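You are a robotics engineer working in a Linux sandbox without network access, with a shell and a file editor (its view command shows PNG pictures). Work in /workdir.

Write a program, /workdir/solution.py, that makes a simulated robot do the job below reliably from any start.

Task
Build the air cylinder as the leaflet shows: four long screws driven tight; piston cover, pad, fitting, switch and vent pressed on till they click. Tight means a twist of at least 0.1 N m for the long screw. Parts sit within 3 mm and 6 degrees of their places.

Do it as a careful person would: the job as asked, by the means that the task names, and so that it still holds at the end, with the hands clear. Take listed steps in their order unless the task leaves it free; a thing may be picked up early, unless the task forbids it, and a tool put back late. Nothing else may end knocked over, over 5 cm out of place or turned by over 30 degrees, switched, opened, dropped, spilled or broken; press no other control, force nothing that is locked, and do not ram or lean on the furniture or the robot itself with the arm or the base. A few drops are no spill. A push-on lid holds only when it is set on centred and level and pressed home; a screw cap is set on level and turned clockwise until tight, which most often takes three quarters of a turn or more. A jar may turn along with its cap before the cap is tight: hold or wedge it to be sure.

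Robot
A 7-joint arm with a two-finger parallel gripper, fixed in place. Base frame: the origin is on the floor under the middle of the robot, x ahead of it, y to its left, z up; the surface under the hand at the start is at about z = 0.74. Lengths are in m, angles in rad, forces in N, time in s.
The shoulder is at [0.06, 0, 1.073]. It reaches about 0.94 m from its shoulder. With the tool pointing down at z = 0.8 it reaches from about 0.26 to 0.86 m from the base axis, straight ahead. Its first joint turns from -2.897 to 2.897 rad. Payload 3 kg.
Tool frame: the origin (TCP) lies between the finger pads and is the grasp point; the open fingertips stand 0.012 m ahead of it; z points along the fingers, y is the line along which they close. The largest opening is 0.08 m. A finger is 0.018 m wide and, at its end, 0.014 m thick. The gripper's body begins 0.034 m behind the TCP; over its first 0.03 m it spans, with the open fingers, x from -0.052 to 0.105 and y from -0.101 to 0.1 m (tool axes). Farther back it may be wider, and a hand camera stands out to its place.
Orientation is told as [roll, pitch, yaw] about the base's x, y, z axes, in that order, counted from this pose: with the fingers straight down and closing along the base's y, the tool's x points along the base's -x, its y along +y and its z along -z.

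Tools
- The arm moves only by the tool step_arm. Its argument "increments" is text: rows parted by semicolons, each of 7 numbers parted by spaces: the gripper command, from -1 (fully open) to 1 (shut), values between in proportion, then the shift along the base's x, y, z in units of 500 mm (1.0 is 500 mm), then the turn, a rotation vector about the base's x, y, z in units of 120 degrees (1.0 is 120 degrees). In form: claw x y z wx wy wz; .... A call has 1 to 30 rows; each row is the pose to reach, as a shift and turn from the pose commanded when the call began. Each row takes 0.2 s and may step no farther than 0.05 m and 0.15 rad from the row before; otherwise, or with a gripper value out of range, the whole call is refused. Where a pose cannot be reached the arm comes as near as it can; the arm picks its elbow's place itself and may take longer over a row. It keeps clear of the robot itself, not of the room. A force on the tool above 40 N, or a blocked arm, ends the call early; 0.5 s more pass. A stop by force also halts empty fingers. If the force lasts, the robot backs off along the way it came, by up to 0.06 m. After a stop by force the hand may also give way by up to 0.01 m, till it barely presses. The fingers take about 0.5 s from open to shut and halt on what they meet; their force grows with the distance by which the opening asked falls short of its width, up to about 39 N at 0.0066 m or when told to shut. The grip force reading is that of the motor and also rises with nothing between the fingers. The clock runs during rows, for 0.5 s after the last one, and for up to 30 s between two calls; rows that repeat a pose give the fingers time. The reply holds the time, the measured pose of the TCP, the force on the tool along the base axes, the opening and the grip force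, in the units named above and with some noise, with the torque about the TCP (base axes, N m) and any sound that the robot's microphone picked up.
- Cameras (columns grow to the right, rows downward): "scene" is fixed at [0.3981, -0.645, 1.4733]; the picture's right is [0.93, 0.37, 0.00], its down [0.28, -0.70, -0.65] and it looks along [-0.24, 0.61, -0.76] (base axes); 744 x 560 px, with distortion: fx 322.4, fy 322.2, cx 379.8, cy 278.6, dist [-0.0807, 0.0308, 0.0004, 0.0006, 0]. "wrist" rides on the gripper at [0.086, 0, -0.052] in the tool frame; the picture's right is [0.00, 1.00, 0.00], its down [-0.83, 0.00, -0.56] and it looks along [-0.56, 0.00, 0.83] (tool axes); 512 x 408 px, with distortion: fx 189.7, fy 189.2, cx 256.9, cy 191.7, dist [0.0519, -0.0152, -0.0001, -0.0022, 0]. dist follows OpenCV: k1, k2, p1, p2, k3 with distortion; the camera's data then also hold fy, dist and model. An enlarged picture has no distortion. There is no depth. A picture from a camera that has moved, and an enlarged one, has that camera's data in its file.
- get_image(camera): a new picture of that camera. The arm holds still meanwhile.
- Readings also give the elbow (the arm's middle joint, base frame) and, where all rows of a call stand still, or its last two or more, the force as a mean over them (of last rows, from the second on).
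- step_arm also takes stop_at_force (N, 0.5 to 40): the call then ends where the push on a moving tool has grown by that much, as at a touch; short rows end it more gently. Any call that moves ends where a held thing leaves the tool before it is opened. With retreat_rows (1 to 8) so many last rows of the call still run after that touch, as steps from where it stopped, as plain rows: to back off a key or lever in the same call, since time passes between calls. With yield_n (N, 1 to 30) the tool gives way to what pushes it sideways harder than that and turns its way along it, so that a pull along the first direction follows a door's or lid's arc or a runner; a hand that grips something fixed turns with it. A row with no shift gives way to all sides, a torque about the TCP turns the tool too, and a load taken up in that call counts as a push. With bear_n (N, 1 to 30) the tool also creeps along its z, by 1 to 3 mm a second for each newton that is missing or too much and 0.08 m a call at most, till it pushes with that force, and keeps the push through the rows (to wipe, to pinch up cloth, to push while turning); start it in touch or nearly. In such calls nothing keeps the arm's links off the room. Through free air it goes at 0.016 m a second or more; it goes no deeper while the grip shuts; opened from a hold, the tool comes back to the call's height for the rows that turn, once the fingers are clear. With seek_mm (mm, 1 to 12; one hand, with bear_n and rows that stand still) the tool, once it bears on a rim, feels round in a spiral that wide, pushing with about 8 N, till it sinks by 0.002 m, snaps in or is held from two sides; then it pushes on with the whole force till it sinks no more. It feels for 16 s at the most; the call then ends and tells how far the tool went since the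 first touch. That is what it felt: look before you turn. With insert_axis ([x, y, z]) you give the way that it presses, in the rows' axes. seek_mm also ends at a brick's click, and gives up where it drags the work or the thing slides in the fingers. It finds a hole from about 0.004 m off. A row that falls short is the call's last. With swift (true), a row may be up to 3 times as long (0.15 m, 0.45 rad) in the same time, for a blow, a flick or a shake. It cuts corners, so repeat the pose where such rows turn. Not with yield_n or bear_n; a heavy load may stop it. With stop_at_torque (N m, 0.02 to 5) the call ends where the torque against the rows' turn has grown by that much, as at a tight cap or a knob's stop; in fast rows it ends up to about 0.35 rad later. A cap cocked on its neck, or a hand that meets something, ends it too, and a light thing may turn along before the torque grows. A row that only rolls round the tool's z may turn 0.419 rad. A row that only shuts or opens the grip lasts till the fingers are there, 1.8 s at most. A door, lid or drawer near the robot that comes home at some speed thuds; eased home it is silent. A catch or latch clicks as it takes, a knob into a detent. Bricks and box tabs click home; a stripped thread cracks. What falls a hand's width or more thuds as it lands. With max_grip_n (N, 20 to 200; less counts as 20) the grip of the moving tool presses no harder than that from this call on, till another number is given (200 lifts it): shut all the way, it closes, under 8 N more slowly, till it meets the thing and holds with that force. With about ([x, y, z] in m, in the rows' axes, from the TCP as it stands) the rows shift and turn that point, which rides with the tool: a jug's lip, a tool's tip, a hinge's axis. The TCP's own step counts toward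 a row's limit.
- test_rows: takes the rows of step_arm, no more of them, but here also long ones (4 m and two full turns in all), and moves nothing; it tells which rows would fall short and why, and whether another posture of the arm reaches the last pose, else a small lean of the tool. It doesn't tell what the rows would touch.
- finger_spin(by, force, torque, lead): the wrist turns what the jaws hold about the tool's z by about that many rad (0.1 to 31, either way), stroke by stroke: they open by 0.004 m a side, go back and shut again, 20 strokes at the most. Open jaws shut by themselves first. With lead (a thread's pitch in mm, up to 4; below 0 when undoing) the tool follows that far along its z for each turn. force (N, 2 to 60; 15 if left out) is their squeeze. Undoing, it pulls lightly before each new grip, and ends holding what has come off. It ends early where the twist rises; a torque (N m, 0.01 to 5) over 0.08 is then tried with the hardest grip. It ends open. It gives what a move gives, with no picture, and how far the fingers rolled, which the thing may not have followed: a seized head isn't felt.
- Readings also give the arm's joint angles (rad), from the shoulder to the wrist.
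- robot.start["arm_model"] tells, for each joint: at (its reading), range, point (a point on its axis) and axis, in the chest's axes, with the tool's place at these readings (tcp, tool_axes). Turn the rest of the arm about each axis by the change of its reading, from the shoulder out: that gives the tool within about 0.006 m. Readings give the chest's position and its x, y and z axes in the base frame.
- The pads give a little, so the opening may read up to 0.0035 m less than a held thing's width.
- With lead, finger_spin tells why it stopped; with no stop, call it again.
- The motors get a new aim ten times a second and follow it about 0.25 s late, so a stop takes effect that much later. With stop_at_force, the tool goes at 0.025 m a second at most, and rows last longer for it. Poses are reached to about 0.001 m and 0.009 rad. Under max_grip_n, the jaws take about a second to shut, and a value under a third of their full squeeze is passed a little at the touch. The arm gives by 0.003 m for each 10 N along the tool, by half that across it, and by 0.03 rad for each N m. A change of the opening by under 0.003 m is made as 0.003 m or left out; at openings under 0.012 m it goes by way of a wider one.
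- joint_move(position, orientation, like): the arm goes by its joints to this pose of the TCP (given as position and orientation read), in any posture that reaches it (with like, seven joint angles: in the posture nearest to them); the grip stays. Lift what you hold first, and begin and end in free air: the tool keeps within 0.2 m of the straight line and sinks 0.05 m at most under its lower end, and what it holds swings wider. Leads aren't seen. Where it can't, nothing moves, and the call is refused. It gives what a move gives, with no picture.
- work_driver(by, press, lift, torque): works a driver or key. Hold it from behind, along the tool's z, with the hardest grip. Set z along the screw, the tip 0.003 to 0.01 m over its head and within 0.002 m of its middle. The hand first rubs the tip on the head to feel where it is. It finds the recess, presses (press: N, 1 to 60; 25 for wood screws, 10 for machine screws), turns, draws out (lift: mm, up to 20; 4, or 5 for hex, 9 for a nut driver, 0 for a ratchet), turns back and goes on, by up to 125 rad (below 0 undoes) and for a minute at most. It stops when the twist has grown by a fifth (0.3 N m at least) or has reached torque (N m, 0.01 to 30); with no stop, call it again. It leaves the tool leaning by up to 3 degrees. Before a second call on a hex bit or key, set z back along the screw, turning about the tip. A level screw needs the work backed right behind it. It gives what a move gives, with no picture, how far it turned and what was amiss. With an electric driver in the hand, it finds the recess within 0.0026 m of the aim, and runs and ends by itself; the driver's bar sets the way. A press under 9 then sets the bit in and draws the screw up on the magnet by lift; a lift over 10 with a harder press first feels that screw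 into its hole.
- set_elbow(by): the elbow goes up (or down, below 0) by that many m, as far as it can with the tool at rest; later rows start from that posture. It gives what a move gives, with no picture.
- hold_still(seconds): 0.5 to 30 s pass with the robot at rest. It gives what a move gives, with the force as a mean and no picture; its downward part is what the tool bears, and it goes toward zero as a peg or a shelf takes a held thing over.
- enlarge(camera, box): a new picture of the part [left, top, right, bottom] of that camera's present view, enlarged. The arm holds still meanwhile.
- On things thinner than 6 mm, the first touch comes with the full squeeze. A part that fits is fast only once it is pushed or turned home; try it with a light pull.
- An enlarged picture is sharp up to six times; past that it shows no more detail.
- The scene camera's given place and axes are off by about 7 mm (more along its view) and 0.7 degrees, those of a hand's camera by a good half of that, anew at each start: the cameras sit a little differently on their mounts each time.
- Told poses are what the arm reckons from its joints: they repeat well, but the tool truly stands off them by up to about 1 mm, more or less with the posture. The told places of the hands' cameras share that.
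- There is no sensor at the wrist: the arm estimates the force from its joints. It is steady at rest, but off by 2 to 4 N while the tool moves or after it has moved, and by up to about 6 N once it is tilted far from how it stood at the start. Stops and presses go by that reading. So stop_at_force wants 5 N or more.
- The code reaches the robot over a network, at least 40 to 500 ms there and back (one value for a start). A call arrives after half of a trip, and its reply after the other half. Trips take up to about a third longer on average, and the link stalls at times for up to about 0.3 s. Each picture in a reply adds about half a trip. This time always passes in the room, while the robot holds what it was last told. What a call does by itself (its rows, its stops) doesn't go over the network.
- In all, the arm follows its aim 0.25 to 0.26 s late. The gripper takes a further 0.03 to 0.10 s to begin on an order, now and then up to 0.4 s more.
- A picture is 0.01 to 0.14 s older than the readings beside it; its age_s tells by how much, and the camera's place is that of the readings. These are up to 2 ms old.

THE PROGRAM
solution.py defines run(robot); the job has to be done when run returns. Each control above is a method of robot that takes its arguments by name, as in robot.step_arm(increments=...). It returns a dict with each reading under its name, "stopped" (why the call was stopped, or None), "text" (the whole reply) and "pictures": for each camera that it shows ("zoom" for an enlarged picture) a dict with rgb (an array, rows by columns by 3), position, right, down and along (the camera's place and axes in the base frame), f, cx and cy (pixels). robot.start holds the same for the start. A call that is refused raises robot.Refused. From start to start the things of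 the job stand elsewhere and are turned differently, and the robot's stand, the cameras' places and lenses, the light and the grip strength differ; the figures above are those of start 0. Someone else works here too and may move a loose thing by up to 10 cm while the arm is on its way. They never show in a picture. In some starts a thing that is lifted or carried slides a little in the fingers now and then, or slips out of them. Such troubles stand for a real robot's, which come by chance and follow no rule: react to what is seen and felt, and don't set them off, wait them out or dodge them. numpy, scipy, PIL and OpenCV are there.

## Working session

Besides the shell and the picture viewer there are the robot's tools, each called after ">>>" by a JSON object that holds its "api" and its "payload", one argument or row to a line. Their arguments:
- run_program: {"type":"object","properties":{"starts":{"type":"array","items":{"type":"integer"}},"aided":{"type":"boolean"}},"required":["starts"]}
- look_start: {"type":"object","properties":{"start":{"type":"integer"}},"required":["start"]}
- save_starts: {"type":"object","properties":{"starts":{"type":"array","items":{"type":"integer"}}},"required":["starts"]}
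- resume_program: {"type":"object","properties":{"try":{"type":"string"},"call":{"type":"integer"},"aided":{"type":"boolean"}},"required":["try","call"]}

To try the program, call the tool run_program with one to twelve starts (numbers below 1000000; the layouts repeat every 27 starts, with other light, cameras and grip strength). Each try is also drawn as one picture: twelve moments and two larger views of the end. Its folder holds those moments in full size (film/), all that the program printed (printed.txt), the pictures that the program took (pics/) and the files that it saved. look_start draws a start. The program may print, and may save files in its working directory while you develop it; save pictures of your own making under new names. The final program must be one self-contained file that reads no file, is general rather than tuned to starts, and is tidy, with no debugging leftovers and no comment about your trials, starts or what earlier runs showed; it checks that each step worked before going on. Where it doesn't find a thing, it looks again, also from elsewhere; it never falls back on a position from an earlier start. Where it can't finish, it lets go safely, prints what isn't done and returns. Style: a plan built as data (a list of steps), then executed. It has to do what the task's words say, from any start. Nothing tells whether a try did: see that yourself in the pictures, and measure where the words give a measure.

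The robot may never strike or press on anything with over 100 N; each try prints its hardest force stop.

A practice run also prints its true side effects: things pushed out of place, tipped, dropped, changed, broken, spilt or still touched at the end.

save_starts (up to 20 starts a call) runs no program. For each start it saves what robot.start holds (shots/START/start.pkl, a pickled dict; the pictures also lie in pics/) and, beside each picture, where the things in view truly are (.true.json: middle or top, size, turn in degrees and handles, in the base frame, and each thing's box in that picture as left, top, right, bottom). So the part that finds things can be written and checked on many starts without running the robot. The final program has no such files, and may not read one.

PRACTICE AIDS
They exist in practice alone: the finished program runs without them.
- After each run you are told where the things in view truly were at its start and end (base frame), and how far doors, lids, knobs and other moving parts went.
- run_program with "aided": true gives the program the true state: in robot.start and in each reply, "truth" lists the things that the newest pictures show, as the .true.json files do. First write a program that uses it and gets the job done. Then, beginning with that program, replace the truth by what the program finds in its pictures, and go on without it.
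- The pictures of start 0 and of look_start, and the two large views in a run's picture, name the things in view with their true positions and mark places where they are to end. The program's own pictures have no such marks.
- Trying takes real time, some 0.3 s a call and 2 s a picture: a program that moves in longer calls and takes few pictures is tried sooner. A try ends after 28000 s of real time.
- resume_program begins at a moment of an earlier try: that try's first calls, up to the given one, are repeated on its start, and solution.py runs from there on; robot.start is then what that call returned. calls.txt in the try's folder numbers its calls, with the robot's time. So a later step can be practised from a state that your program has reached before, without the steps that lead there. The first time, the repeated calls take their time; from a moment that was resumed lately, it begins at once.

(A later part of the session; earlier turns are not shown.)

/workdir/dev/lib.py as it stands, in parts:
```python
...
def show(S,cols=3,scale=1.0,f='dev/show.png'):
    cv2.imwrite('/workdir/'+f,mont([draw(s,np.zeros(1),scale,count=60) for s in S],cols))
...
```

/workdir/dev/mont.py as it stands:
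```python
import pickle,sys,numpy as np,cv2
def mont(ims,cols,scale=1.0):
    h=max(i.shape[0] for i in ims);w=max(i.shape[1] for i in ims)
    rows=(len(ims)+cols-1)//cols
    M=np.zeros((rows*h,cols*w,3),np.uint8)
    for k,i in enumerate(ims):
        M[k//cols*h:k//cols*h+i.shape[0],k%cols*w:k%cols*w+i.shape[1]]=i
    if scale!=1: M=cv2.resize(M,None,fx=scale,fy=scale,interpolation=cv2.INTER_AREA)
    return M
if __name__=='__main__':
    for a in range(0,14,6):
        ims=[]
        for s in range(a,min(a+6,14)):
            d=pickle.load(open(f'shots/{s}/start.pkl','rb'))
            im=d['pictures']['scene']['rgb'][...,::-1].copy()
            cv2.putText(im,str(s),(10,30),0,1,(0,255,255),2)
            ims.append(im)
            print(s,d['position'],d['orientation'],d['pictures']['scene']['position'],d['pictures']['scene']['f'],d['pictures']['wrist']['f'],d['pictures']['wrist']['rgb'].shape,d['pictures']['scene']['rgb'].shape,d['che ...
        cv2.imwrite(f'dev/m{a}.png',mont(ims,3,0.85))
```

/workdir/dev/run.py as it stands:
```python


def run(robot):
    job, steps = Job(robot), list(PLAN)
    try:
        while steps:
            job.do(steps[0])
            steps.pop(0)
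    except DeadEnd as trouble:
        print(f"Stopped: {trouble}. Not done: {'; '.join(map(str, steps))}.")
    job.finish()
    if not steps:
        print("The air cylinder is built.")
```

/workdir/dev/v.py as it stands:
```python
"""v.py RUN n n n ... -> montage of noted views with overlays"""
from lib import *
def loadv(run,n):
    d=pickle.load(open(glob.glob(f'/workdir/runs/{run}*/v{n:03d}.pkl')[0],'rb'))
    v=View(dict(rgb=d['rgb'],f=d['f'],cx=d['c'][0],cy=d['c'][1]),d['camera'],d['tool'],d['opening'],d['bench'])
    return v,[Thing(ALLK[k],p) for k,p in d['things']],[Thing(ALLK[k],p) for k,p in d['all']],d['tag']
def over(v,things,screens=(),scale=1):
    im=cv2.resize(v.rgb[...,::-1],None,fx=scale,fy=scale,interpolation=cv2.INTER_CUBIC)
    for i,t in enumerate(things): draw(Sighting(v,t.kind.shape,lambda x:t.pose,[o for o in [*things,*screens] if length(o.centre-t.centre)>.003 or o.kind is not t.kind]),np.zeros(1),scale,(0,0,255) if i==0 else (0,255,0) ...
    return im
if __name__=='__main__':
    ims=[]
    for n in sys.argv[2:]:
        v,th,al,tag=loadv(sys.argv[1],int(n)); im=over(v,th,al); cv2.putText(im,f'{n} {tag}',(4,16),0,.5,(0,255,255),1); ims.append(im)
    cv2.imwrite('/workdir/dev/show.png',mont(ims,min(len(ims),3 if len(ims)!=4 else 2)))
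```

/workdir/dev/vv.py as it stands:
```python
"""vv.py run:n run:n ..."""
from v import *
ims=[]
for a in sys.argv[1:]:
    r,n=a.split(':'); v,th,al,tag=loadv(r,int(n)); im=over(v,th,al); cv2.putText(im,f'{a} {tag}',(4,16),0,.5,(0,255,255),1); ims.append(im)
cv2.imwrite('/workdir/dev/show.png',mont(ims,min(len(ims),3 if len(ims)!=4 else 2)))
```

```bash
cd /workdir; export OMP_NUM_THREADS=1 OPENBLAS_NUM_THREADS=1; python3 dev/vv.py 033_start153:21 033_start153:27 033_start153:28 033_start153:20; grep -v "STATE\|  confirm\|pressing" runs/033_start157/log.txt | cut -c1-150 | sed -n '1,200p' | grep -v " aim \|rehearsed [^s]"
```

```text
  27.5   found switch rack score=0.64 at=[377.44 441.30 750.76]
  27.5   found driver rack score=0.62 at=[887.49 124.05 773.74]
  27.5   found screw rack score=0.61 at=[783.03 32.35 767.95]
  27.5   found cap holder score=0.59 at=[640.18 81.60 744.36]
  27.5   found leaflet score=0.55 at=[683.43 528.72 871.58]
  27.5   found gasket holder score=0.51 at=[445.32 218.15 747.82]
  27.5   found seal score=0.59 at=[143.83 532.58 743.11]
  27.5   found piston cover score=0.54 at=[395.41 642.96 743.22]
  27.5   found seal score=0.51 at=[521.89 72.16 742.72]
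  27.5   found spring score=0.49 at=[241.48 516.72 759.39]
  27.5   found pad score=0.49 at=[932.94 -113.93 750.68]
  27.5   found bumper score=0.49 at=[515.05 164.39 743.44]
  27.5   found wiper score=0.47 at=[647.42 -30.67 743.06]
  27.5   found front cap score=0.45 at=[584.97 118.52 750.97]
  27.5   found bush score=0.44 at=[725.53 171.34 749.46]
  27.5   found vent score=0.44 at=[617.14 371.15 747.54]
  27.5   found magnet score=0.44 at=[637.90 408.62 743.23]
  27.5   found barrel score=0.41 at=[700.63 330.94 788.21]
  27.5   found fitting score=0.40 at=[163.51 559.40 746.94]
  27.5   found rod score=0.34 at=[470.57 421.20 752.22]
  27.5 found: fixture, switch rack, switch, driver rack, electric driver, hand driver, screw rack, long screw, long screw, long screw, long screw, cap
  27.5 making room for fitting 
  27.5 Transfer seal cost=0.74 opening=51.30 tilt=5.00
  66.9 grip seal short=0.28 opening=37.80 width=39.30
  74.9    step_arm: stopped=stopped in row 6: the force on the tool changed by as much a F=[-0.60 1.80 0.70] 
  77.3 rehearsed switch cost=[0.17 0.29]
  77.3 rehearsed seal cost=[0.09 3.33]
  77.3 making room for seal 
  77.3 Transfer front cap cost=1.42 opening=69.60 tilt=2.29
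 101.7 grip front cap short=0.45 opening=57.70 width=57.60
 112.8 rehearsed seal cost=NONE
 112.8 rehearsed spring cost=[0.01 2.12]
 112.8 plan gasket cost=[0.97 0.76] fall=5.00 tilt=[-0.00 0.01]
 139.2 grip gasket short=0.20 opening=48.20 width=50.00
 147.9 lowered short=0.30 fall=5.00 force=[-1.50 3.40 1.40]
 150.3 locate gasket score=0.64 off=[0.10 -0.05 -0.52] lean=0.15 yaw=0.00 shift=[-0.07 0.28 0.34] #6
 150.3 plan fitting cost=[1.10 0.88] fall=0.00 tilt=[40.70 -49.99]
 157.7   nearby fitting here=0.26 there=0.30 shift=[-0.26 -0.67 1.51]
 163.3 grip fitting short=-0.47 opening=13.70 width=15.00
 177.1    step_arm: stopped=stopped in row 3: the force on the tool changed by as much a F=[1.10 4.50 0.20] 
 178.4    step_arm: stopped=stopped in row 4: the force on the tool changed by as much a F=[1.80 2.30 -1.20] 
 178.4 lowered short=9.44 fall=0.00 force=[1.80 2.30 -1.20]
 181.6    step_arm: stopped=stopped in row 8: it sank and bears again, or is held from t F=[1.40 3.50 0.00] the tool went since the first touch=[-0.00
 181.6 felt short=-0.66 aside=[-0.68 0.47 -0.66] force=[1.40 3.50 0.00]
 184.3 locate fitting score=0.35 off=[-0.34 -0.87 -0.17] lean=0.34 yaw=0.00 shift=[-0.50 -0.07 1.03] #10
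 193.4    step_arm: stopped=stopped in row 5: the force on the tool changed by as much a F=[-0.90 2.10 0.70] 
 193.4 touch fitting height=0.55 force=[-0.90 2.10 0.70]
 196.5    step_arm: stopped=None F=[-7.00 -2.20 23.20] heard=snap
 197.9 rehearsed switch cost=[0.17 0.29]
 197.9 plan switch cost=[0.17 0.29] fall=0.00 tilt=[-0.00 -0.00]
 207.4 grip switch short=0.45 opening=15.40 width=16.00
 219.9    step_arm: stopped=stopped in row 4: the force on the tool changed by as much a F=[-1.00 -0.30 2.00] 
 219.9 lowered short=1.04 fall=0.00 force=[-1.00 -0.30 2.00]
 222.2 locate switch score=0.62 off=[-0.09 0.01 0.09] lean=1.35 yaw=0.11 shift=[0.93 -0.04 -0.46] #14
 228.9    step_arm: stopped=stopped in row 4: the force on the tool changed by as much a F=[0.70 1.50 2.70] 
 228.9 touch switch height=1.61 force=[0.70 1.50 2.70]
 231.2    step_arm: stopped=None F=[-3.10 -0.10 16.80] heard=snap
 232.6 plan rod cost=[2.32 0.52] fall=0.00 tilt=[-4.96 89.99]
 244.3 grip rod short=-0.91 opening=15.10 width=16.00
 257.0 lowered short=0.46 fall=0.00 force=[-0.90 4.60 -1.00]
 259.8 locate rod score=0.73 off=[0.29 -0.05 -0.23] lean=0.32 yaw=0.00 shift=[1.48 -0.41 0.29] #18
 259.8 rehearsed seal cost=[0.09 3.33]
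 259.8 plan seal cost=[0.09 3.33] fall=110.59 tilt=[-0.00 0.01]
 271.5 grip seal short=0.05 opening=37.20 width=39.30
 282.1 lowered short=0.41 fall=110.59 force=[-0.30 0.00 2.00]
 284.4 locate seal score=0.64 off=[0.06 -0.26 0.76] lean=0.29 yaw=0.00 shift=[0.28 0.08 -0.58] #22
 284.4 plan magnet cost=[3.71 2.92] fall=96.92 tilt=[35.00 35.01]
 295.3 grip magnet short=-0.29 opening=35.30 width=37.10
 308.8 lowered short=0.04 fall=96.92 force=[-2.00 -0.50 0.90]
 311.1 locate magnet score=0.47 off=[0.72 0.32 0.43] lean=0.20 yaw=0.00 shift=[-0.60 0.30 -1.12] #26
 311.1 rehearsed seal cost=NONE
 321.8 TROUBLE the hand cannot get at the seal 
 321.8 rehearsed seal cost=NONE
 333.4 TROUBLE the hand cannot get at the seal 
 333.4 rehearsed seal cost=NONE
 343.8 TROUBLE the hand cannot get at the seal 
 343.8 rehearsed seal cost=NONE
 354.0 TROUBLE the hand cannot get at the seal 
 354.0 rehearsed seal cost=NONE
 364.2 TROUBLE the hand cannot get at the seal 
 364.2 rehearsed seal cost=NONE
 373.8 TROUBLE the hand cannot get at the seal 
 373.8 rehearsed seal cost=NONE
 383.5 TROUBLE the hand cannot get at the seal 
 383.5 rehearsed seal cost=NONE
 393.6 TROUBLE the hand cannot get at the seal 
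 393.6 rehearsed seal cost=NONE
 403.8 TROUBLE the hand cannot get at the seal 
 403.8 rehearsed seal cost=NONE
 413.3 TROUBLE the hand cannot get at the seal 
 413.3 Traceback (most recent call last):
  File "solution.py", line 2533, in run
    job.do(step)
    ~~~~~~^^^^^^
  File "solution.py", line 2448, in do
    raise DeadEnd(f"could not {step}")
<run_path>.DeadEnd: could not put the seal in its place
```

View /workdir/dev/show.png

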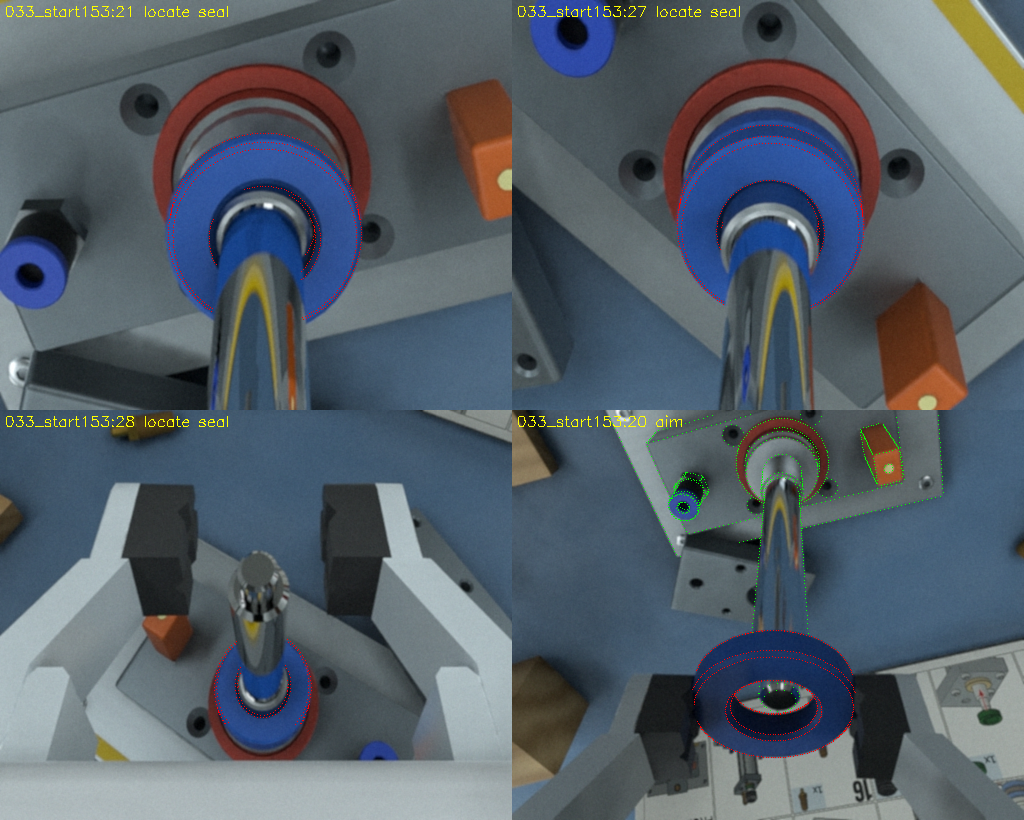

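```bash
cd /workdir; export OMP_NUM_THREADS=1 OPENBLAS_NUM_THREADS=1; ls runs/033_start149/pics | head -40 | tr '\n' ' '; cat dev/lib.py; python3 - <<'E'
import sys; sys.path.insert(0,'dev')
from lib import *
fs=sorted(glob.glob('runs/033_start149/pics/*.png'))
ims=[cv2.imread(f) for f in fs[4:13]]
cv2.imwrite('dev/show.png',mont(ims,3))
E
```

```text
000_scene.json 000_scene.png 000_wrist.json 000_wrist.png 002_zoom.json 002_zoom.png 005_zoom.json 005_zoom.png 007_zoom.json 007_zoom.png 010_zoom.json 010_zoom.png 012_zoom.json 012_zoom.png 015_zoom.json 015_zoom.png 017_zoom.json 017_zoom.png 019_zoom.json 019_zoom.png 022_zoom.json 022_zoom.png 024_zoom.json 024_zoom.png 027_zoom.json 027_zoom.png 029_zoom.json 029_zoom.png 032_zoom.json 032_zoom.png 034_zoom.json 034_zoom.png 037_zoom.json 037_zoom.png 039_zoom.json 039_zoom.png 042_zoom.json 042_zoom.png 044_zoom.json 044_zoom.png import glob,pickle,sys,time
for f in sorted(glob.glob('/workdir/dev/src/*.py')): exec(compile(open(f).read(),f,'exec'))
from mont import mont
def NOTE(*a,**k): pass
EYE0=pose([0.0864,0,-0.052],np.stack([EY,np.cross([-0.5615,0,0.8275],EY),[-0.5615,0,0.8275]],1))
def told(z): return pose(z['position'],Rotation.from_matrix(np.stack([z['right'],z['down'],z['along']],1)).as_matrix())
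def draw(s,x,scale=1,col=(0,0,255),im=None,count=25):
    if im is None: im=cv2.resize(s.view.rgb[...,::-1],None,fx=scale,fy=scale,interpolation=cv2.INTER_CUBIC)
    px,n,m=s.edges(x,count)
    for p in (px+0.5)*scale-0.5: 
        q=tuple(np.round(p).astype(int)); 
        if 0<=q[0]<im.shape[1] and 0<=q[1]<im.shape[0]: im[q[1],q[0]]=col
    return im
def line_res(sights,x,width=1.5):
    """per line mean residual solved as radial / z offsets (mm)"""
    shape=sights[0].shape; keep=shape.lines; sol=shape.solids
    for k,l in enumerate(keep):
        A=[];b=[];w=[]
        for s in sights:
            t=s.place(x); eye=inverse(t)[:3,3]
            if len(l)==2: P=np.linspace(l[0],l[1],42)[1:-1]; W=np.tile(unit(l[1]-l[0]),(40,1))
            else: P=l[:-1]; W=unit(np.roll(P,-1,0)-np.roll(P,1,0))
            ok=~shape.hides(P,eye)&s.view.within(s.view.project(apply(t,P)),5)
            for sh,wh in s.screens: ok&=~sh.hides(apply(inverse(wh)@t,P),inverse(wh)[:3,3])
            P=P[ok];W=W[ok]
            if len(P)<3: continue
            pr=lambda Q:s.view.project(apply(t,Q))
            px=pr(P); n=unit(pr(P+W*1e-4)-px)[:,::-1]*[1,-1]
            o,wt=nearest_edges(s.view,px,n,width)
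            D=[EX,EY,UP]+([np.cross(W,UP)] if len(l)>2 else [])
            A.append(np.stack([((pr(P+d*1e-5)-px)*n).sum(1)*100 for d in D],1)); b.append(o); w.append(wt)
        if not A: continue
        A=np.vstack(A);b=np.concatenate(b);w=np.concatenate(w); st=np.zeros(A.shape[1])
        for _ in range(6):
            tr=w/(1+((b-A@st)/1.0)**2)**2; st=np.linalg.solve((A.T*tr)@A+np.eye(len(st))*2,(A.T*tr)@b)
        desc=f'line {np.round(l[0]/MM,1)}->{np.round(l[1]/MM,1)}' if len(l)==2 else f'circ c{np.round(l[:-1].mean(0)/MM,1)} r{length(l[0]-l[:-1].mean(0))/MM:.2f}'
        print(desc,'n',len(b),'sup %.2f'%tr.mean(),'d',np.round(st,2))
np.set_printoptions(suppress=True,linewidth=200,precision=4)
def fit_dims(build,dims,items,widths=(4,3,2,1.5,1.2,1,1),prior=3.0,verbose=True,fixed=()):
    """items: list of (view, place(y)->pose in camera, screens); y shared unknown vector with spread"""
    (items,spread)=items; names=[n for n in dims if n not in fixed]; dims=dict(dims); d0=dict(dims); spread=np.array(spread,float); y=np.zeros(len(spread))
    def mk(dd):
        global SKIN_STEP
        SKIN_STEP=0.03
        try: return build(**dd)
        finally: SKIN_STEP=0.004
    def pts(shape,eye,counts=None,step=0.0006):
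        L=shape.lines+[l for so in shape.solids for l in so.outline(eye)]; P=[];W=[];C=[]
        if counts is not None and len(counts)!=len(L): return None
        for k,l in enumerate(L):
            run=np.r_[0,np.cumsum(np.linalg.norm(np.diff(l,axis=0),axis=1))]+1e-12*np.arange(len(l))
            c=counts[k] if counts else max(2,min(80,round(run[-1]/step))); at=(np.arange(c)+.5)/c*run[-1]
            P.append(np.stack([np.interp(at,run,l[:,j]) for j in range(3)],1)); W.append(unit(np.diff(l,axis=0))[np.clip(np.searchsorted(run,at)-1,0,len(l)-2)]); C.append(c)
        return np.vstack(P),np.vstack(W),C
    for width in widths:
        shape=mk(dims); alts=[mk({**dims,n:dims[n]+0.01}) for n in names]
        A=[];b=[];w=[]
        for v,place,screens in items:
            t=place(y); eye=inverse(t)[:3,3]; P,W,C=pts(shape,eye)
            ok=~shape.hides(P,eye)&v.within(v.project(apply(t,P)),5)
            for sh,wh in screens: ok&=~sh.hides(apply(inverse(wh)@t,P),inverse(wh)[:3,3])
            if ok.sum()<3: continue
            px=v.project(apply(t,P[ok])); n=unit(v.project(apply(t,P[ok]+W[ok]*1e-4))-px)[:,::-1]*[1,-1]
            o,wt=nearest_edges(v,px,n,width)
            cols=[]
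            for a in alts:
                q=pts(a,eye,C); cols.append(((v.project(apply(t,q[0][ok]))-px)*n).sum(1)/0.01*prior if q else 0*o)
            cols+=[((v.project(apply(place(y+1e-5*e),P[ok]))-px)*n).sum(1)/1e-5*s for e,s in zip(np.eye(len(y)),spread)]
            A.append(np.stack(cols,1));b.append(o);w.append(wt)
        A=np.vstack(A);b=np.concatenate(b);w=np.concatenate(w); st=np.zeros(A.shape[1])
        cur=np.r_[[(dims[n]-d0[n])/prior for n in names],y/spread]
        for _ in range(4):
            tr=w/(1+((b-A@st)/width)**2)**2; Hm=(A.T*tr*.1)@A+np.eye(len(st)); st=np.linalg.solve(Hm,(A.T*tr*.1)@b-cur)
        for k,n in enumerate(names): dims[n]+=st[k]*prior
        y=y+st[len(names):]*spread
    sd=np.sqrt(np.diag(np.linalg.inv(Hm)))
    if verbose: print('sup %.2f'%tr.mean(),' '.join(f'{n}={dims[n]:.2f}({sd[k]*prior:.2f})' for k,n in enumerate(names)),'| y',np.round(y[:12]*1000,2))
    shape=build(**dims)
    return dims,y,[Sighting(v,shape,lambda x,p=place:p(y),sc) for v,place,sc in items]
def show(S,cols=3,scale=1.0,f='dev/show.png'):
    cv2.imwrite('/workdir/'+f,mont([draw(s,np.zeros(1),scale,count=60) for s in S],cols))
KN={'piston rod':ROD,'piston seal':SEAL,'magnet ring':MAGNET,'return spring':SPRING,'bumper ring':BUMPER,'barrel gasket':GASKET,'cylinder barrel':BARREL,'front cap':CAP,'rod bush':BUSH,'piston cover':COVER,'stopper pad':PAD,'air fitting':FITTING,'vent filter':VENT,'piston switch':SWITCH,'long screw':SCREW,'wiper ring':WIPER}
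OLD_MOUNT=pose([0.0864,0,-0.052],Camera.AXES)
SV={int(f.split('start')[1].split('/')[0]):f for f in sorted(glob.glob('/workdir/runs/01[457]_*/sv.pkl'))}
def load(s):
    d=pickle.load(open(SV[s],'rb')); err=inverse(OLD_MOUNT)@d['mount']
    d['views']=[View(z,told(z)@err,z['tool'],z['opening'],d['bench']) for z in d['shots']]
    d['wide']=d['views'][-6:]; d['fix']=Thing(FIXTURE,d['fixture'])
    return d
def overlay(v,things,scale=1,col=(0,0,255)):
    im=cv2.resize(v.rgb[...,::-1],None,fx=scale,fy=scale,interpolation=cv2.INTER_CUBIC)
    for t in things: draw(Sighting(v,t.kind.shape,lambda x:t.pose),np.zeros(1),scale,col,im,40)
    return im
ALLK={k.name:k for k in globals().copy().values() if isinstance(k,Kind)}
def found(s): return [Thing(ALLK[n],p) for n,p in pickle.load(open(f'/workdir/dev/found/{s}.pkl','rb'))]
def true_things(d,screens):
    out=[]
    for t in d['truth']:
        k=KN[t['name']]
        if k is SCREW or k is SWITCH: continue
        rest=k.rests[-1] if t['tilt']>45 else k.rests[0]
        c=[]
        for y in (np.arange(4)*90 if t['tilt']>45 or k is CAP else [0]):
            T=pose(rot=turn(UP*(t['yaw']+y)*DEG))@rest; T=shifted(T,t['centre']-apply(T,k.shape.centre)); th=Thing(k,T)
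            th,s=measure(th,d['wide'],resting_spread(k,1.5*MM),screens); p=PaintTest(th,d['wide'],screens).scores([th.pose])[0]; th.sp=(s,p); c.append((s*p,th))
        th=max(c,key=lambda a:a[0])[1]
        if not any(o.kind is k and length(o.centre-th.centre)<.01 for o in out): out.append(th)
    return out
```

View /workdir/dev/show.png

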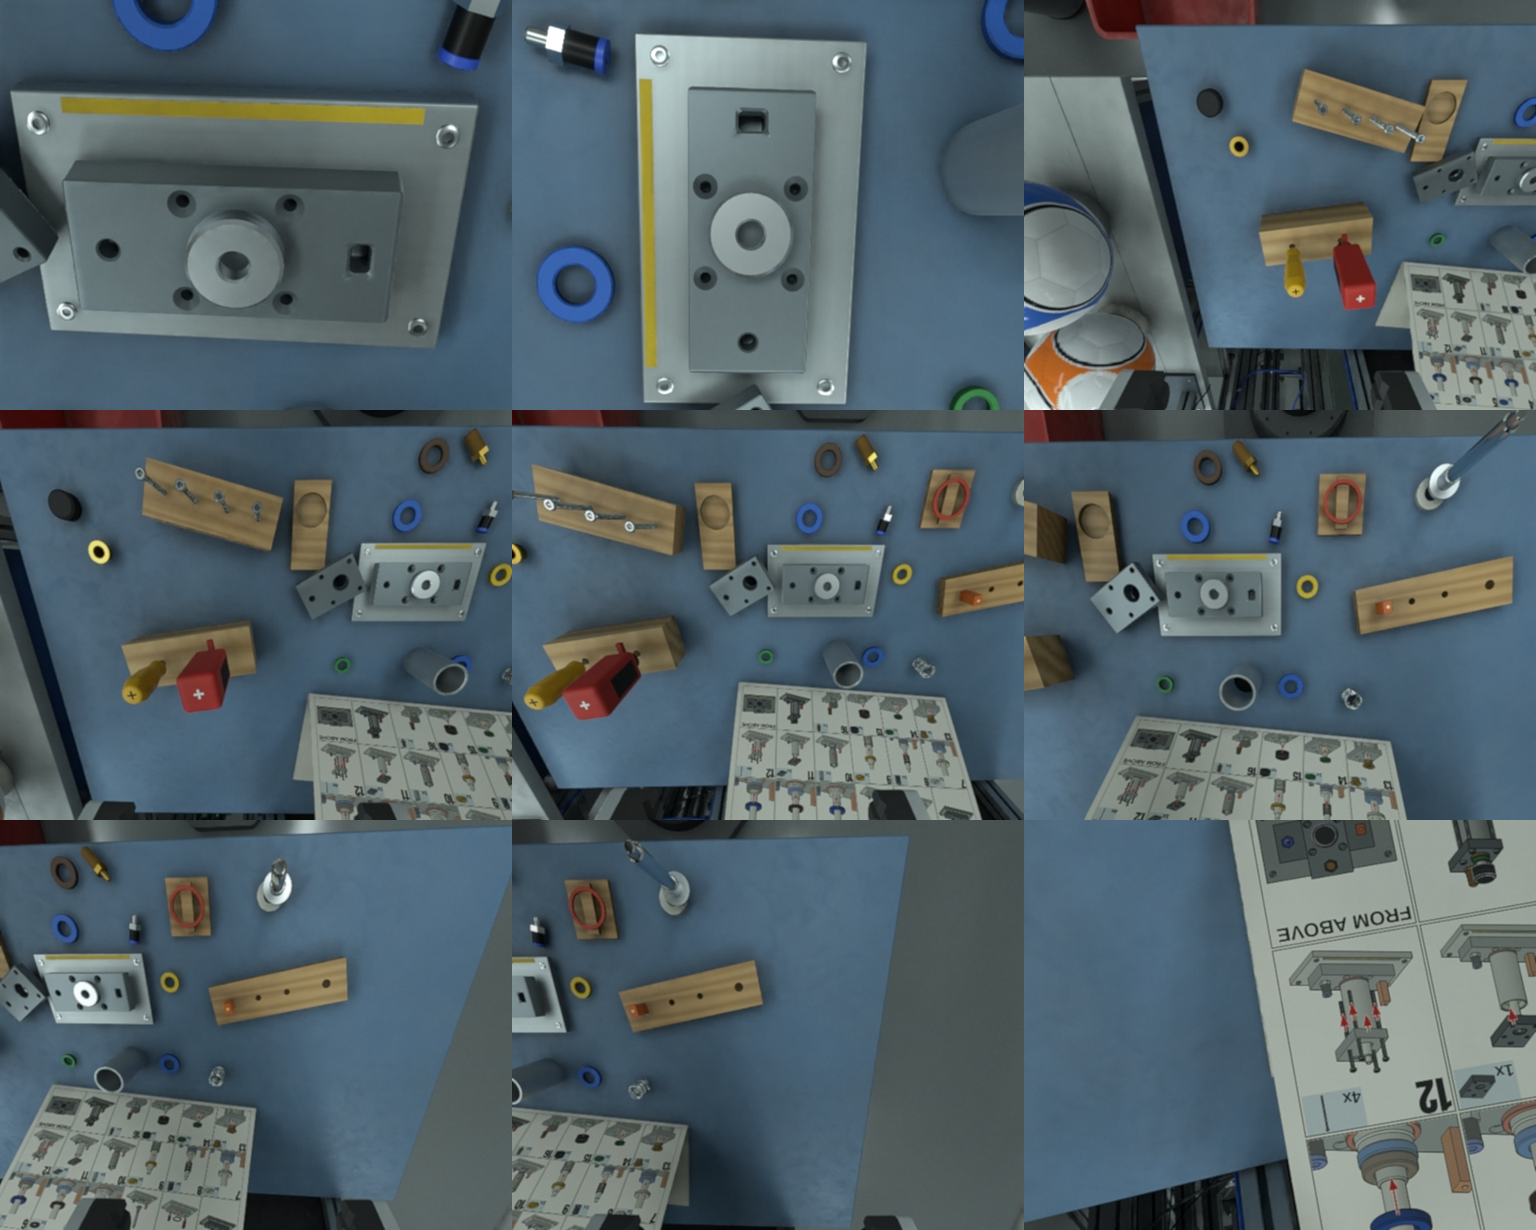

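```bash
cd /workdir; export OMP_NUM_THREADS=1 OPENBLAS_NUM_THREADS=1; grep -A40 "found rod" runs/033_start149/log.txt | grep "rod" | cut -c1-120 | head -12; cat runs/033_start149/pics/010_zoom.json; grep -h "found rod" runs/03*/log.txt | cut -c1-70; grep -h "  found" runs/03[23]*/log.txt | awk '{s=$0; sub(/.*score=/,"",s); if (s+0<0.33) print}' | cut -c1-80
```

```text
 327.0   found rod score=0.22 at=[811.24 416.17 752.70]
 327.0 rehearsed rod cost=NONE
 331.7   confirm rod score=0.28 shift=[-0.20 -0.21 -0.04] #11
 331.7 TROUBLE the hand cannot get at the rod 
 331.7 rehearsed rod cost=NONE
 335.4   confirm rod score=0.29 shift=[-0.05 -0.22 -0.02] #12
 335.4 TROUBLE the hand cannot get at the rod 
 335.4 rehearsed rod cost=NONE
 339.0   confirm rod score=0.29 shift=[-0.40 -0.15 -0.03] #13
 339.0 TROUBLE the hand cannot get at the rod 
 339.0 rehearsed rod cost=NONE
 342.8   confirm rod score=0.29 shift=[-0.10 -0.34 -0.03] #14
{"position": [0.4937, 0.3135, 1.0712], "right": [0.6947, 0.7176, 0.05], "down": [0.6873, -0.6826, 0.2485], "along": [0.2123, -0.1383, -0.9673], "f": 640.0, "cx": 246.7, "cy": 379.7, "age_s": 0.035}  59.8   found rod score=0.37 at=[750.26 532.23 752.95]
  59.8   found rod score=0.46 at=[409.51 489.14 818.22]
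  29.8   found rod score=0.37 at=[521.39 578.13 819.55]
  60.1   found rod score=0.45 at=[426.06 560.90 818.47]
  25.7   found rod score=0.35 at=[357.37 462.15 753.34]
  59.1   found rod score=0.52 at=[297.15 433.45 818.05]
  57.4   found rod score=0.47 at=[632.28 377.28 819.09]
  62.2   found rod score=0.49 at=[182.57 659.54 818.65]
  27.1   found rod score=0.36 at=[213.64 530.53 753.50]
  27.9   found rod score=0.47 at=[427.89 562.02 819.49]
  71.8   found rod score=0.45 at=[576.14 189.53 819.05]
  58.3   found rod score=0.45 at=[415.77 609.00 818.57]
  27.9   found rod score=0.45 at=[215.22 642.67 819.76]
 327.0   found rod score=0.22 at=[811.24 416.17 752.70]
  59.5   found rod score=0.44 at=[632.29 377.53 818.72]
  56.7   found rod score=0.52 at=[182.13 658.40 817.70]
  63.2   found rod score=0.33 at=[206.81 455.33 818.50]
  29.0   found rod score=0.43 at=[389.18 412.58 819.12]
  42.6   found rod score=0.39 at=[187.10 347.63 818.70]
  27.5   found rod score=0.34 at=[470.57 421.20 752.22]
 427.0   found spring score=0.28 at=[399.37 665.18 751.86]
 371.3   found fitting score=0.24 at=[833.89 499.41 748.29]
  80.9   found fitting score=0.29 at=[104.55 777.95 748.03]
 327.0   found rod score=0.22 at=[811.24 416.17 752.70]
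 101.1   found fitting score=0.29 at=[404.39 654.78 747.52]
  64.3   found fitting score=0.23 at=[725.66 436.09 747.90]
 105.0   found fitting score=0.29 at=[674.00 352.77 747.83]
 863.8   found long screw score=0.28 at=[603.80 929.22 814.93]
  77.7   found spring score=0.32 at=[454.77 260.98 760.05]
 727.0   found long screw score=0.27 at=[791.05 -312.38 815.15]
 774.0   found long screw score=0.27 at=[790.24 -312.59 815.22]
 806.4   found long screw score=0.28 at=[790.57 -312.35 815.28]
 979.2   found long screw score=0.23 at=[796.17 -317.12 815.17]
1006.3   found long screw score=0.26 at=[790.44 -312.06 815.17]
1024.5   found long screw score=0.26 at=[791.56 -312.06 815.35]
1051.7   found long screw score=0.24 at=[789.67 -312.60 815.32]
```

```bash
cd /workdir; wc -l dev/src/* dev/run.py; cat dev/src/10_basics.py dev/src/20_shapes.py
```

```text
   130 dev/src/10_basics.py
   195 dev/src/20_shapes.py
   207 dev/src/30_models.py
   226 dev/src/40_sight.py
   245 dev/src/45_finding.py
   221 dev/src/50_arm.py
   143 dev/src/60_room.py
   183 dev/src/70_survey.py
   203 dev/src/80_grasp.py
   144 dev/src/85_untangle.py
   276 dev/src/90_skills.py
   286 dev/src/95_plan.py
    13 dev/run.py
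  2472 total
"""Builds the air cylinder of the leaflet.

The wrist camera is calibrated on the fixture and the bench is surveyed. Every
part is then measured where it lies, gripped clear of its neighbours, measured
again in the fingers, set in its place and checked there.
"""
from contextlib import suppress
from copy import copy
from dataclasses import dataclass, field, replace
from functools import cached_property, lru_cache
from heapq import heapify, heappop, heappush
from itertools import cycle, product
from operator import attrgetter, itemgetter

import cv2
import numpy as np
from scipy.optimize import least_squares
from scipy.spatial import cKDTree
from scipy.spatial.transform import Rotation

MM = 0.001
DEG = np.pi / 180
EX, EY, UP = np.eye(3)
BENCH_Z = 0.74
SKIN_STEP = 4 * MM
TOOL_DOWN = np.diag([-1.0, 1.0, -1.0])
WIDE_OPEN = 0.08


class Trouble(Exception):
    """A step did not work as it should."""


class DeadEnd(Exception):
    """There is no way to go on with the job."""


class Lost(Trouble):
    """A part has gone astray near the hand."""

    def __init__(self, kind):
        super().__init__(f"the {kind.name} has gone astray")
        self.kind = kind


# ---------------------------------------------------------------- geometry

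def unit(v):
    return v / (np.linalg.norm(v, axis=-1, keepdims=True) + 1e-12)


def length(v):
    return float(np.linalg.norm(v))


def flat(v):
    return np.array([v[0], v[1], 0.0])


def turn(rotvec):
    return cv2.Rodrigues(np.asarray(rotvec, float))[0]


def turn_between(a, b):
    """The shortest turn that takes direction a to direction b."""
    return turn(unit(np.cross(a, b)) * angle_between(a, b))


def rotvec_of(rot):
    return Rotation.from_matrix(rot).as_rotvec()


def angle_between(a, b):
    return float(np.arctan2(length(np.cross(a, b)), np.dot(a, b)))


def heading(v):
    return float(np.arctan2(v[1], v[0]))


def wrap(angle, period=2 * np.pi):
    return (angle + period / 2) % period - period / 2


def pose(p=(0, 0, 0), rot=None):
    t = np.eye(4)
    t[:3, 3] = p
    if rot is not None:
        t[:3, :3] = rot
    return t


def inverse(t):
    return pose(-t[:3, :3].T @ t[:3, 3], t[:3, :3].T)


def apply(t, points):
    return np.asarray(points, float) @ t[:3, :3].T + t[:3, 3]


def shifted(t, by):
    return pose(t[:3, 3] + by, t[:3, :3])


def at_height(t, z):
    return shifted(t, UP * (z - t[2, 3]))


def nudged(t, x, pivot=None):
    """The pose shifted by x[:3] and turned by x[3:] about a pivot, or else its own origin."""
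    rot = turn(x[3:6])
    pivot = t[:3, 3] if pivot is None else pivot
    return pose(pivot + x[:3] + rot @ (t[:3, 3] - pivot), rot @ t[:3, :3])


def blend(a, b, share):
    rot = turn(share * rotvec_of(b[:3, :3] @ a[:3, :3].T)) @ a[:3, :3]
    return pose(a[:3, 3] + share * (b[:3, 3] - a[:3, 3]), rot)


def spins_of(count):
    """Evenly spaced turns about z, as poses."""
    return [pose(rot=turn(UP * angle)) for angle in np.linspace(0, 2 * np.pi, count, endpoint=False)]


def tool_axes(yaw, tilt=0.0):
    """Fingers down with the camera behind them as seen along yaw; a positive
    tilt raises the camera's side."""
    return turn(UP * yaw) @ turn(EY * tilt) @ TOOL_DOWN

# ---------------------------------------------------------------- shapes

def box_crossing(points, way, half):
    """How far from the points lines along way enter and leave a box about the origin."""
    rate = 1 / np.where(np.abs(way) < 1e-9, 1e-9, way)
    middle, span = -points * rate, half * np.abs(rate)
    enter, leave = (middle - span).T, (middle + span).T
    return np.maximum(np.maximum(enter[0], enter[1]), enter[2]), np.minimum(np.minimum(leave[0], leave[1]), leave[2])


class Block:
    """A box between two corners, with rounded edges, in mm."""

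    def __init__(self, paint, low, high, rounding=0.0):
        self.paint, self.rounding, self.lines = paint, rounding * MM, []
        low, high = np.array(low) * MM, np.array(high) * MM
        self.centre, self.half = (low + high) / 2, np.abs(high - low) / 2

    def distance(self, points):
        q = np.abs(points - self.centre) - self.half
        return np.linalg.norm(np.maximum(q, 0), axis=-1) + np.minimum(q.max(-1), 0)

    def hides(self, points, way):
        enter, leave = box_crossing(points - self.centre, way, self.half - 0.3 * self.rounding - 0.1 * MM)
        return np.minimum(leave, 1) > np.maximum(enter, 0)

    def outline(self, eye):
        """The twelve edges, each where an eye sees it on its rounding."""
        lines, core = [], self.half - self.rounding
        for along, u, v in (np.roll(np.eye(3), k, 0) for k in range(3)):
            for out in (u + v, u - v, v - u, -u - v):
                middle = self.centre + core * out
                side = unit(u * ((eye - middle) @ v) - v * ((eye - middle) @ u))
                side *= np.sign(side @ out)
                way = side if (side * out >= 0).all() else unit(out)
                lines.append(middle + self.rounding * way + np.outer([-1, 1], core * along))
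        return lines

    def skin(self):
        step = max(SKIN_STEP, length(self.half) / 25)
        ticks = [np.linspace(-h, h, int(2 * h / step) + 2) for h in self.half]
        grid = np.stack(np.meshgrid(*ticks), -1).reshape(-1, 3)
        return self.centre + grid[(np.abs(grid) > self.half - 1e-9).any(1)]


class Lathe:
    """A turned body, from its outer and inner profiles: (radius, height) in mm."""

    def __init__(self, paint, outer, inner=(), edges=True):
        self.paint = paint
        self.outer = np.array(outer, float) * MM
        self.inner = np.array(inner, float).reshape(-1, 2) * MM
        low, high = self.outer[0, 1], self.outer[-1, 1]
        self.centre = UP * (low + high) / 2
        self.half = np.array([self.outer[:, 0].max(), self.outer[:, 0].max(), (high - low) / 2])
        self.bands = [(a, b) for a, b in zip(self.outer, self.outer[1:]) if b[1] > a[1]]
        self.lines = [circle(r / MM, z / MM) for r, z in [*self.outer, *self.inner] if edges]

    def distance(self, points):
        """The distance from the body with its bore filled."""
        r, z = np.hypot(points[..., 0], points[..., 1]), points[..., 2]
        gaps = []
        for a, b in self.bands:
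            side, end = r - max(a[0], b[0]), np.maximum(a[1] - z, z - b[1])
            gaps.append(np.hypot(np.maximum(side, 0), np.maximum(end, 0))
                        + np.minimum(np.maximum(side, end), 0))
        return np.min(gaps, 0)

    def contains(self, points):
        r, z = np.hypot(points[..., 0], points[..., 1]), points[..., 2]
        slack = 0.1 * MM
        inside = (z > self.outer[0, 1] + slack) & (z < self.outer[-1, 1] - slack)
        for dz in (-slack / 2, slack / 2):
            inside &= r < np.interp(z + dz, self.outer[:, 1], self.outer[:, 0]) - slack
            if len(self.inner):
                inside &= r > np.interp(z + dz, self.inner[:, 1], self.inner[:, 0]) + slack
        return inside

    def hides(self, points, way):
        enter, leave = box_crossing(points - self.centre, way, self.half)
        enter, leave = np.maximum(enter, 0), np.minimum(leave, 1)
        hidden = leave > enter
        steps = enter[hidden, None] + (leave - enter)[hidden, None] * np.linspace(0.05, 1, 32) ** 2
        hidden[hidden] = self.contains(points[hidden, None] + steps[..., None] * way[hidden, None]).any(1)
        return hidden

    def outline(self, eye):
        """The lines along which the body's sides turn away from an eye."""
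        lines = []
        for a, b in self.bands:
            slope = (b[0] - a[0]) / (b[1] - a[1])
            cos = (a[0] + slope * (eye[2] - a[1])) / (np.hypot(eye[0], eye[1]) + 1e-9)
            if abs(cos) < 1 and b[1] - a[1] > 2 * MM:
                for side in (-1, 1):
                    out = turn(UP * (heading(eye) + side * np.arccos(cos)))[:, 0]
                    lines.append(np.array([out * r + UP * z for r, z in (a, b)]))
        return lines

    def skin(self):
        bore = self.inner if len(self.inner) else self.outer[[0, -1]] * [0, 1]
        rim = np.vstack([bore[:1], self.outer, bore[::-1] if len(self.inner) else bore[1:]])
        rings = []
        for a, b in zip(rim, rim[1:]):
            for r, z in np.linspace(a, b, int(length(b - a) / SKIN_STEP) + 2)[:-1]:
                phi = np.linspace(0, 2 * np.pi, int(2 * np.pi * r / SKIN_STEP) + 2)[:-1]
                rings.append(np.stack([r * np.cos(phi), r * np.sin(phi), z + 0 * phi], 1))
        return np.vstack(rings)


class Coil(Lathe):
    """A wire spring with a closed turn at each end, in mm. Its outline is that of the wire, and it hides nothing."""

    def __init__(self, paint, radius, wire, height, turns):
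        super().__init__(paint, [(radius + wire, 0), (radius + wire, height)],
                         [(radius - wire, 0), (radius - wire, height)], edges=False)
        run = np.linspace(0, turns, 200)
        z = np.interp(run, [0, 1, turns - 1, turns], [wire, 3.2 * wire, height - 3.2 * wire, height - wire])
        self.path = MM * np.stack([radius * np.cos(2 * np.pi * run), radius * np.sin(2 * np.pi * run), z], 1)
        self.wire = wire * MM

    def hides(self, points, way):
        return np.zeros(len(points), bool)

    def outline(self, eye):
        side = self.wire * unit(np.cross(np.gradient(self.path, axis=0), eye - self.path))
        return [self.path + side, self.path - side]


class Nut(Lathe):
    """A hexagon with a flat toward x, from its width across the flats and its two heights, in mm."""

    def __init__(self, paint, flats, low, high):
        super().__init__(paint, [(flats / 2, low), (flats / 2, high)], edges=False)
        corners = [flats / 3 ** 0.5 * turn(UP * angle * DEG)[:, 0] for angle in range(30, 391, 60)]
        for a, b in zip(corners, corners[1:]):
            ends = MM * np.array([b + UP * low, a + UP * low, a + UP * high, b + UP * high])
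            self.lines += [ends[:2], ends[1:3], ends[2:]]

    def outline(self, eye):
        return []

    def skin(self):
        return np.vstack([super().skin(), *self.lines[1::3]])


def circle(radius, z, at=(0, 0)):
    phi = np.linspace(0, 2 * np.pi, 97)
    return MM * np.stack([at[0] + radius * np.cos(phi), at[1] + radius * np.sin(phi), z + 0 * phi], 1)


def rectangle(x0, y0, x1, y1, z):
    corners = MM * np.array([[x0, y0, z], [x1, y0, z], [x1, y1, z], [x0, y1, z]])
    return [corners[[i, (i + 1) % 4]] for i in range(4)]


def ring(paint, outer, inner, height, bevel=1.0, lead=1.0):
    ro, ri = outer / 2, inner / 2
    side = [(ro - bevel, 0), (ro, bevel), (ro, height - bevel), (ro - bevel, height)]
    bore = [(ri + lead, 0), (ri, lead), (ri, height - lead), (ri + lead, height)]
    return Lathe(paint, side if bevel else side[1:3], bore if lead else bore[1:3])


class Shape:
    """Solid bodies and further visible lines, in a thing's own frame."""

    def __init__(self, *solids, lines=()):
        self.solids = solids
        self.lines = [line for solid in solids for line in solid.lines] + list(lines)
        skins = [solid.skin() for solid in solids]
        self.skin = np.vstack(skins)
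        self.paints = np.repeat([solid.paint for solid in solids], [len(skin) for skin in skins])
        self.centre = (self.skin.min(0) + self.skin.max(0)) / 2
        self.radius = float(np.linalg.norm(self.skin - self.centre, axis=1).max())

    def distance(self, points):
        return np.min([solid.distance(points) for solid in self.solids], 0)

    def hides(self, points, eye):
        """Which points the shape hides from an eye, all in the shape's frame."""
        return np.any([solid.hides(points, eye - points) for solid in self.solids], 0)

    def edges(self, eye, step):
        """Points along the lines that an eye sees, and the lines' directions there."""
        points, ways = [], []
        for line in self.lines + [line for solid in self.solids for line in solid.outline(eye)]:
            run = np.r_[0, np.cumsum(np.linalg.norm(np.diff(line, axis=0), axis=1))]
            count = max(2, round(run[-1] / step))
            at = (np.arange(count) + 0.5) / count * run[-1]
            points.append(np.stack([np.interp(at, run, line[:, k]) for k in range(3)], 1))
            ways.append(unit(np.diff(line, axis=0))[np.searchsorted(run, at) - 1])
        points, ways = np.vstack(points), np.vstack(ways)
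        seen = ~self.hides(points, eye)
        return points[seen], ways[seen]
```

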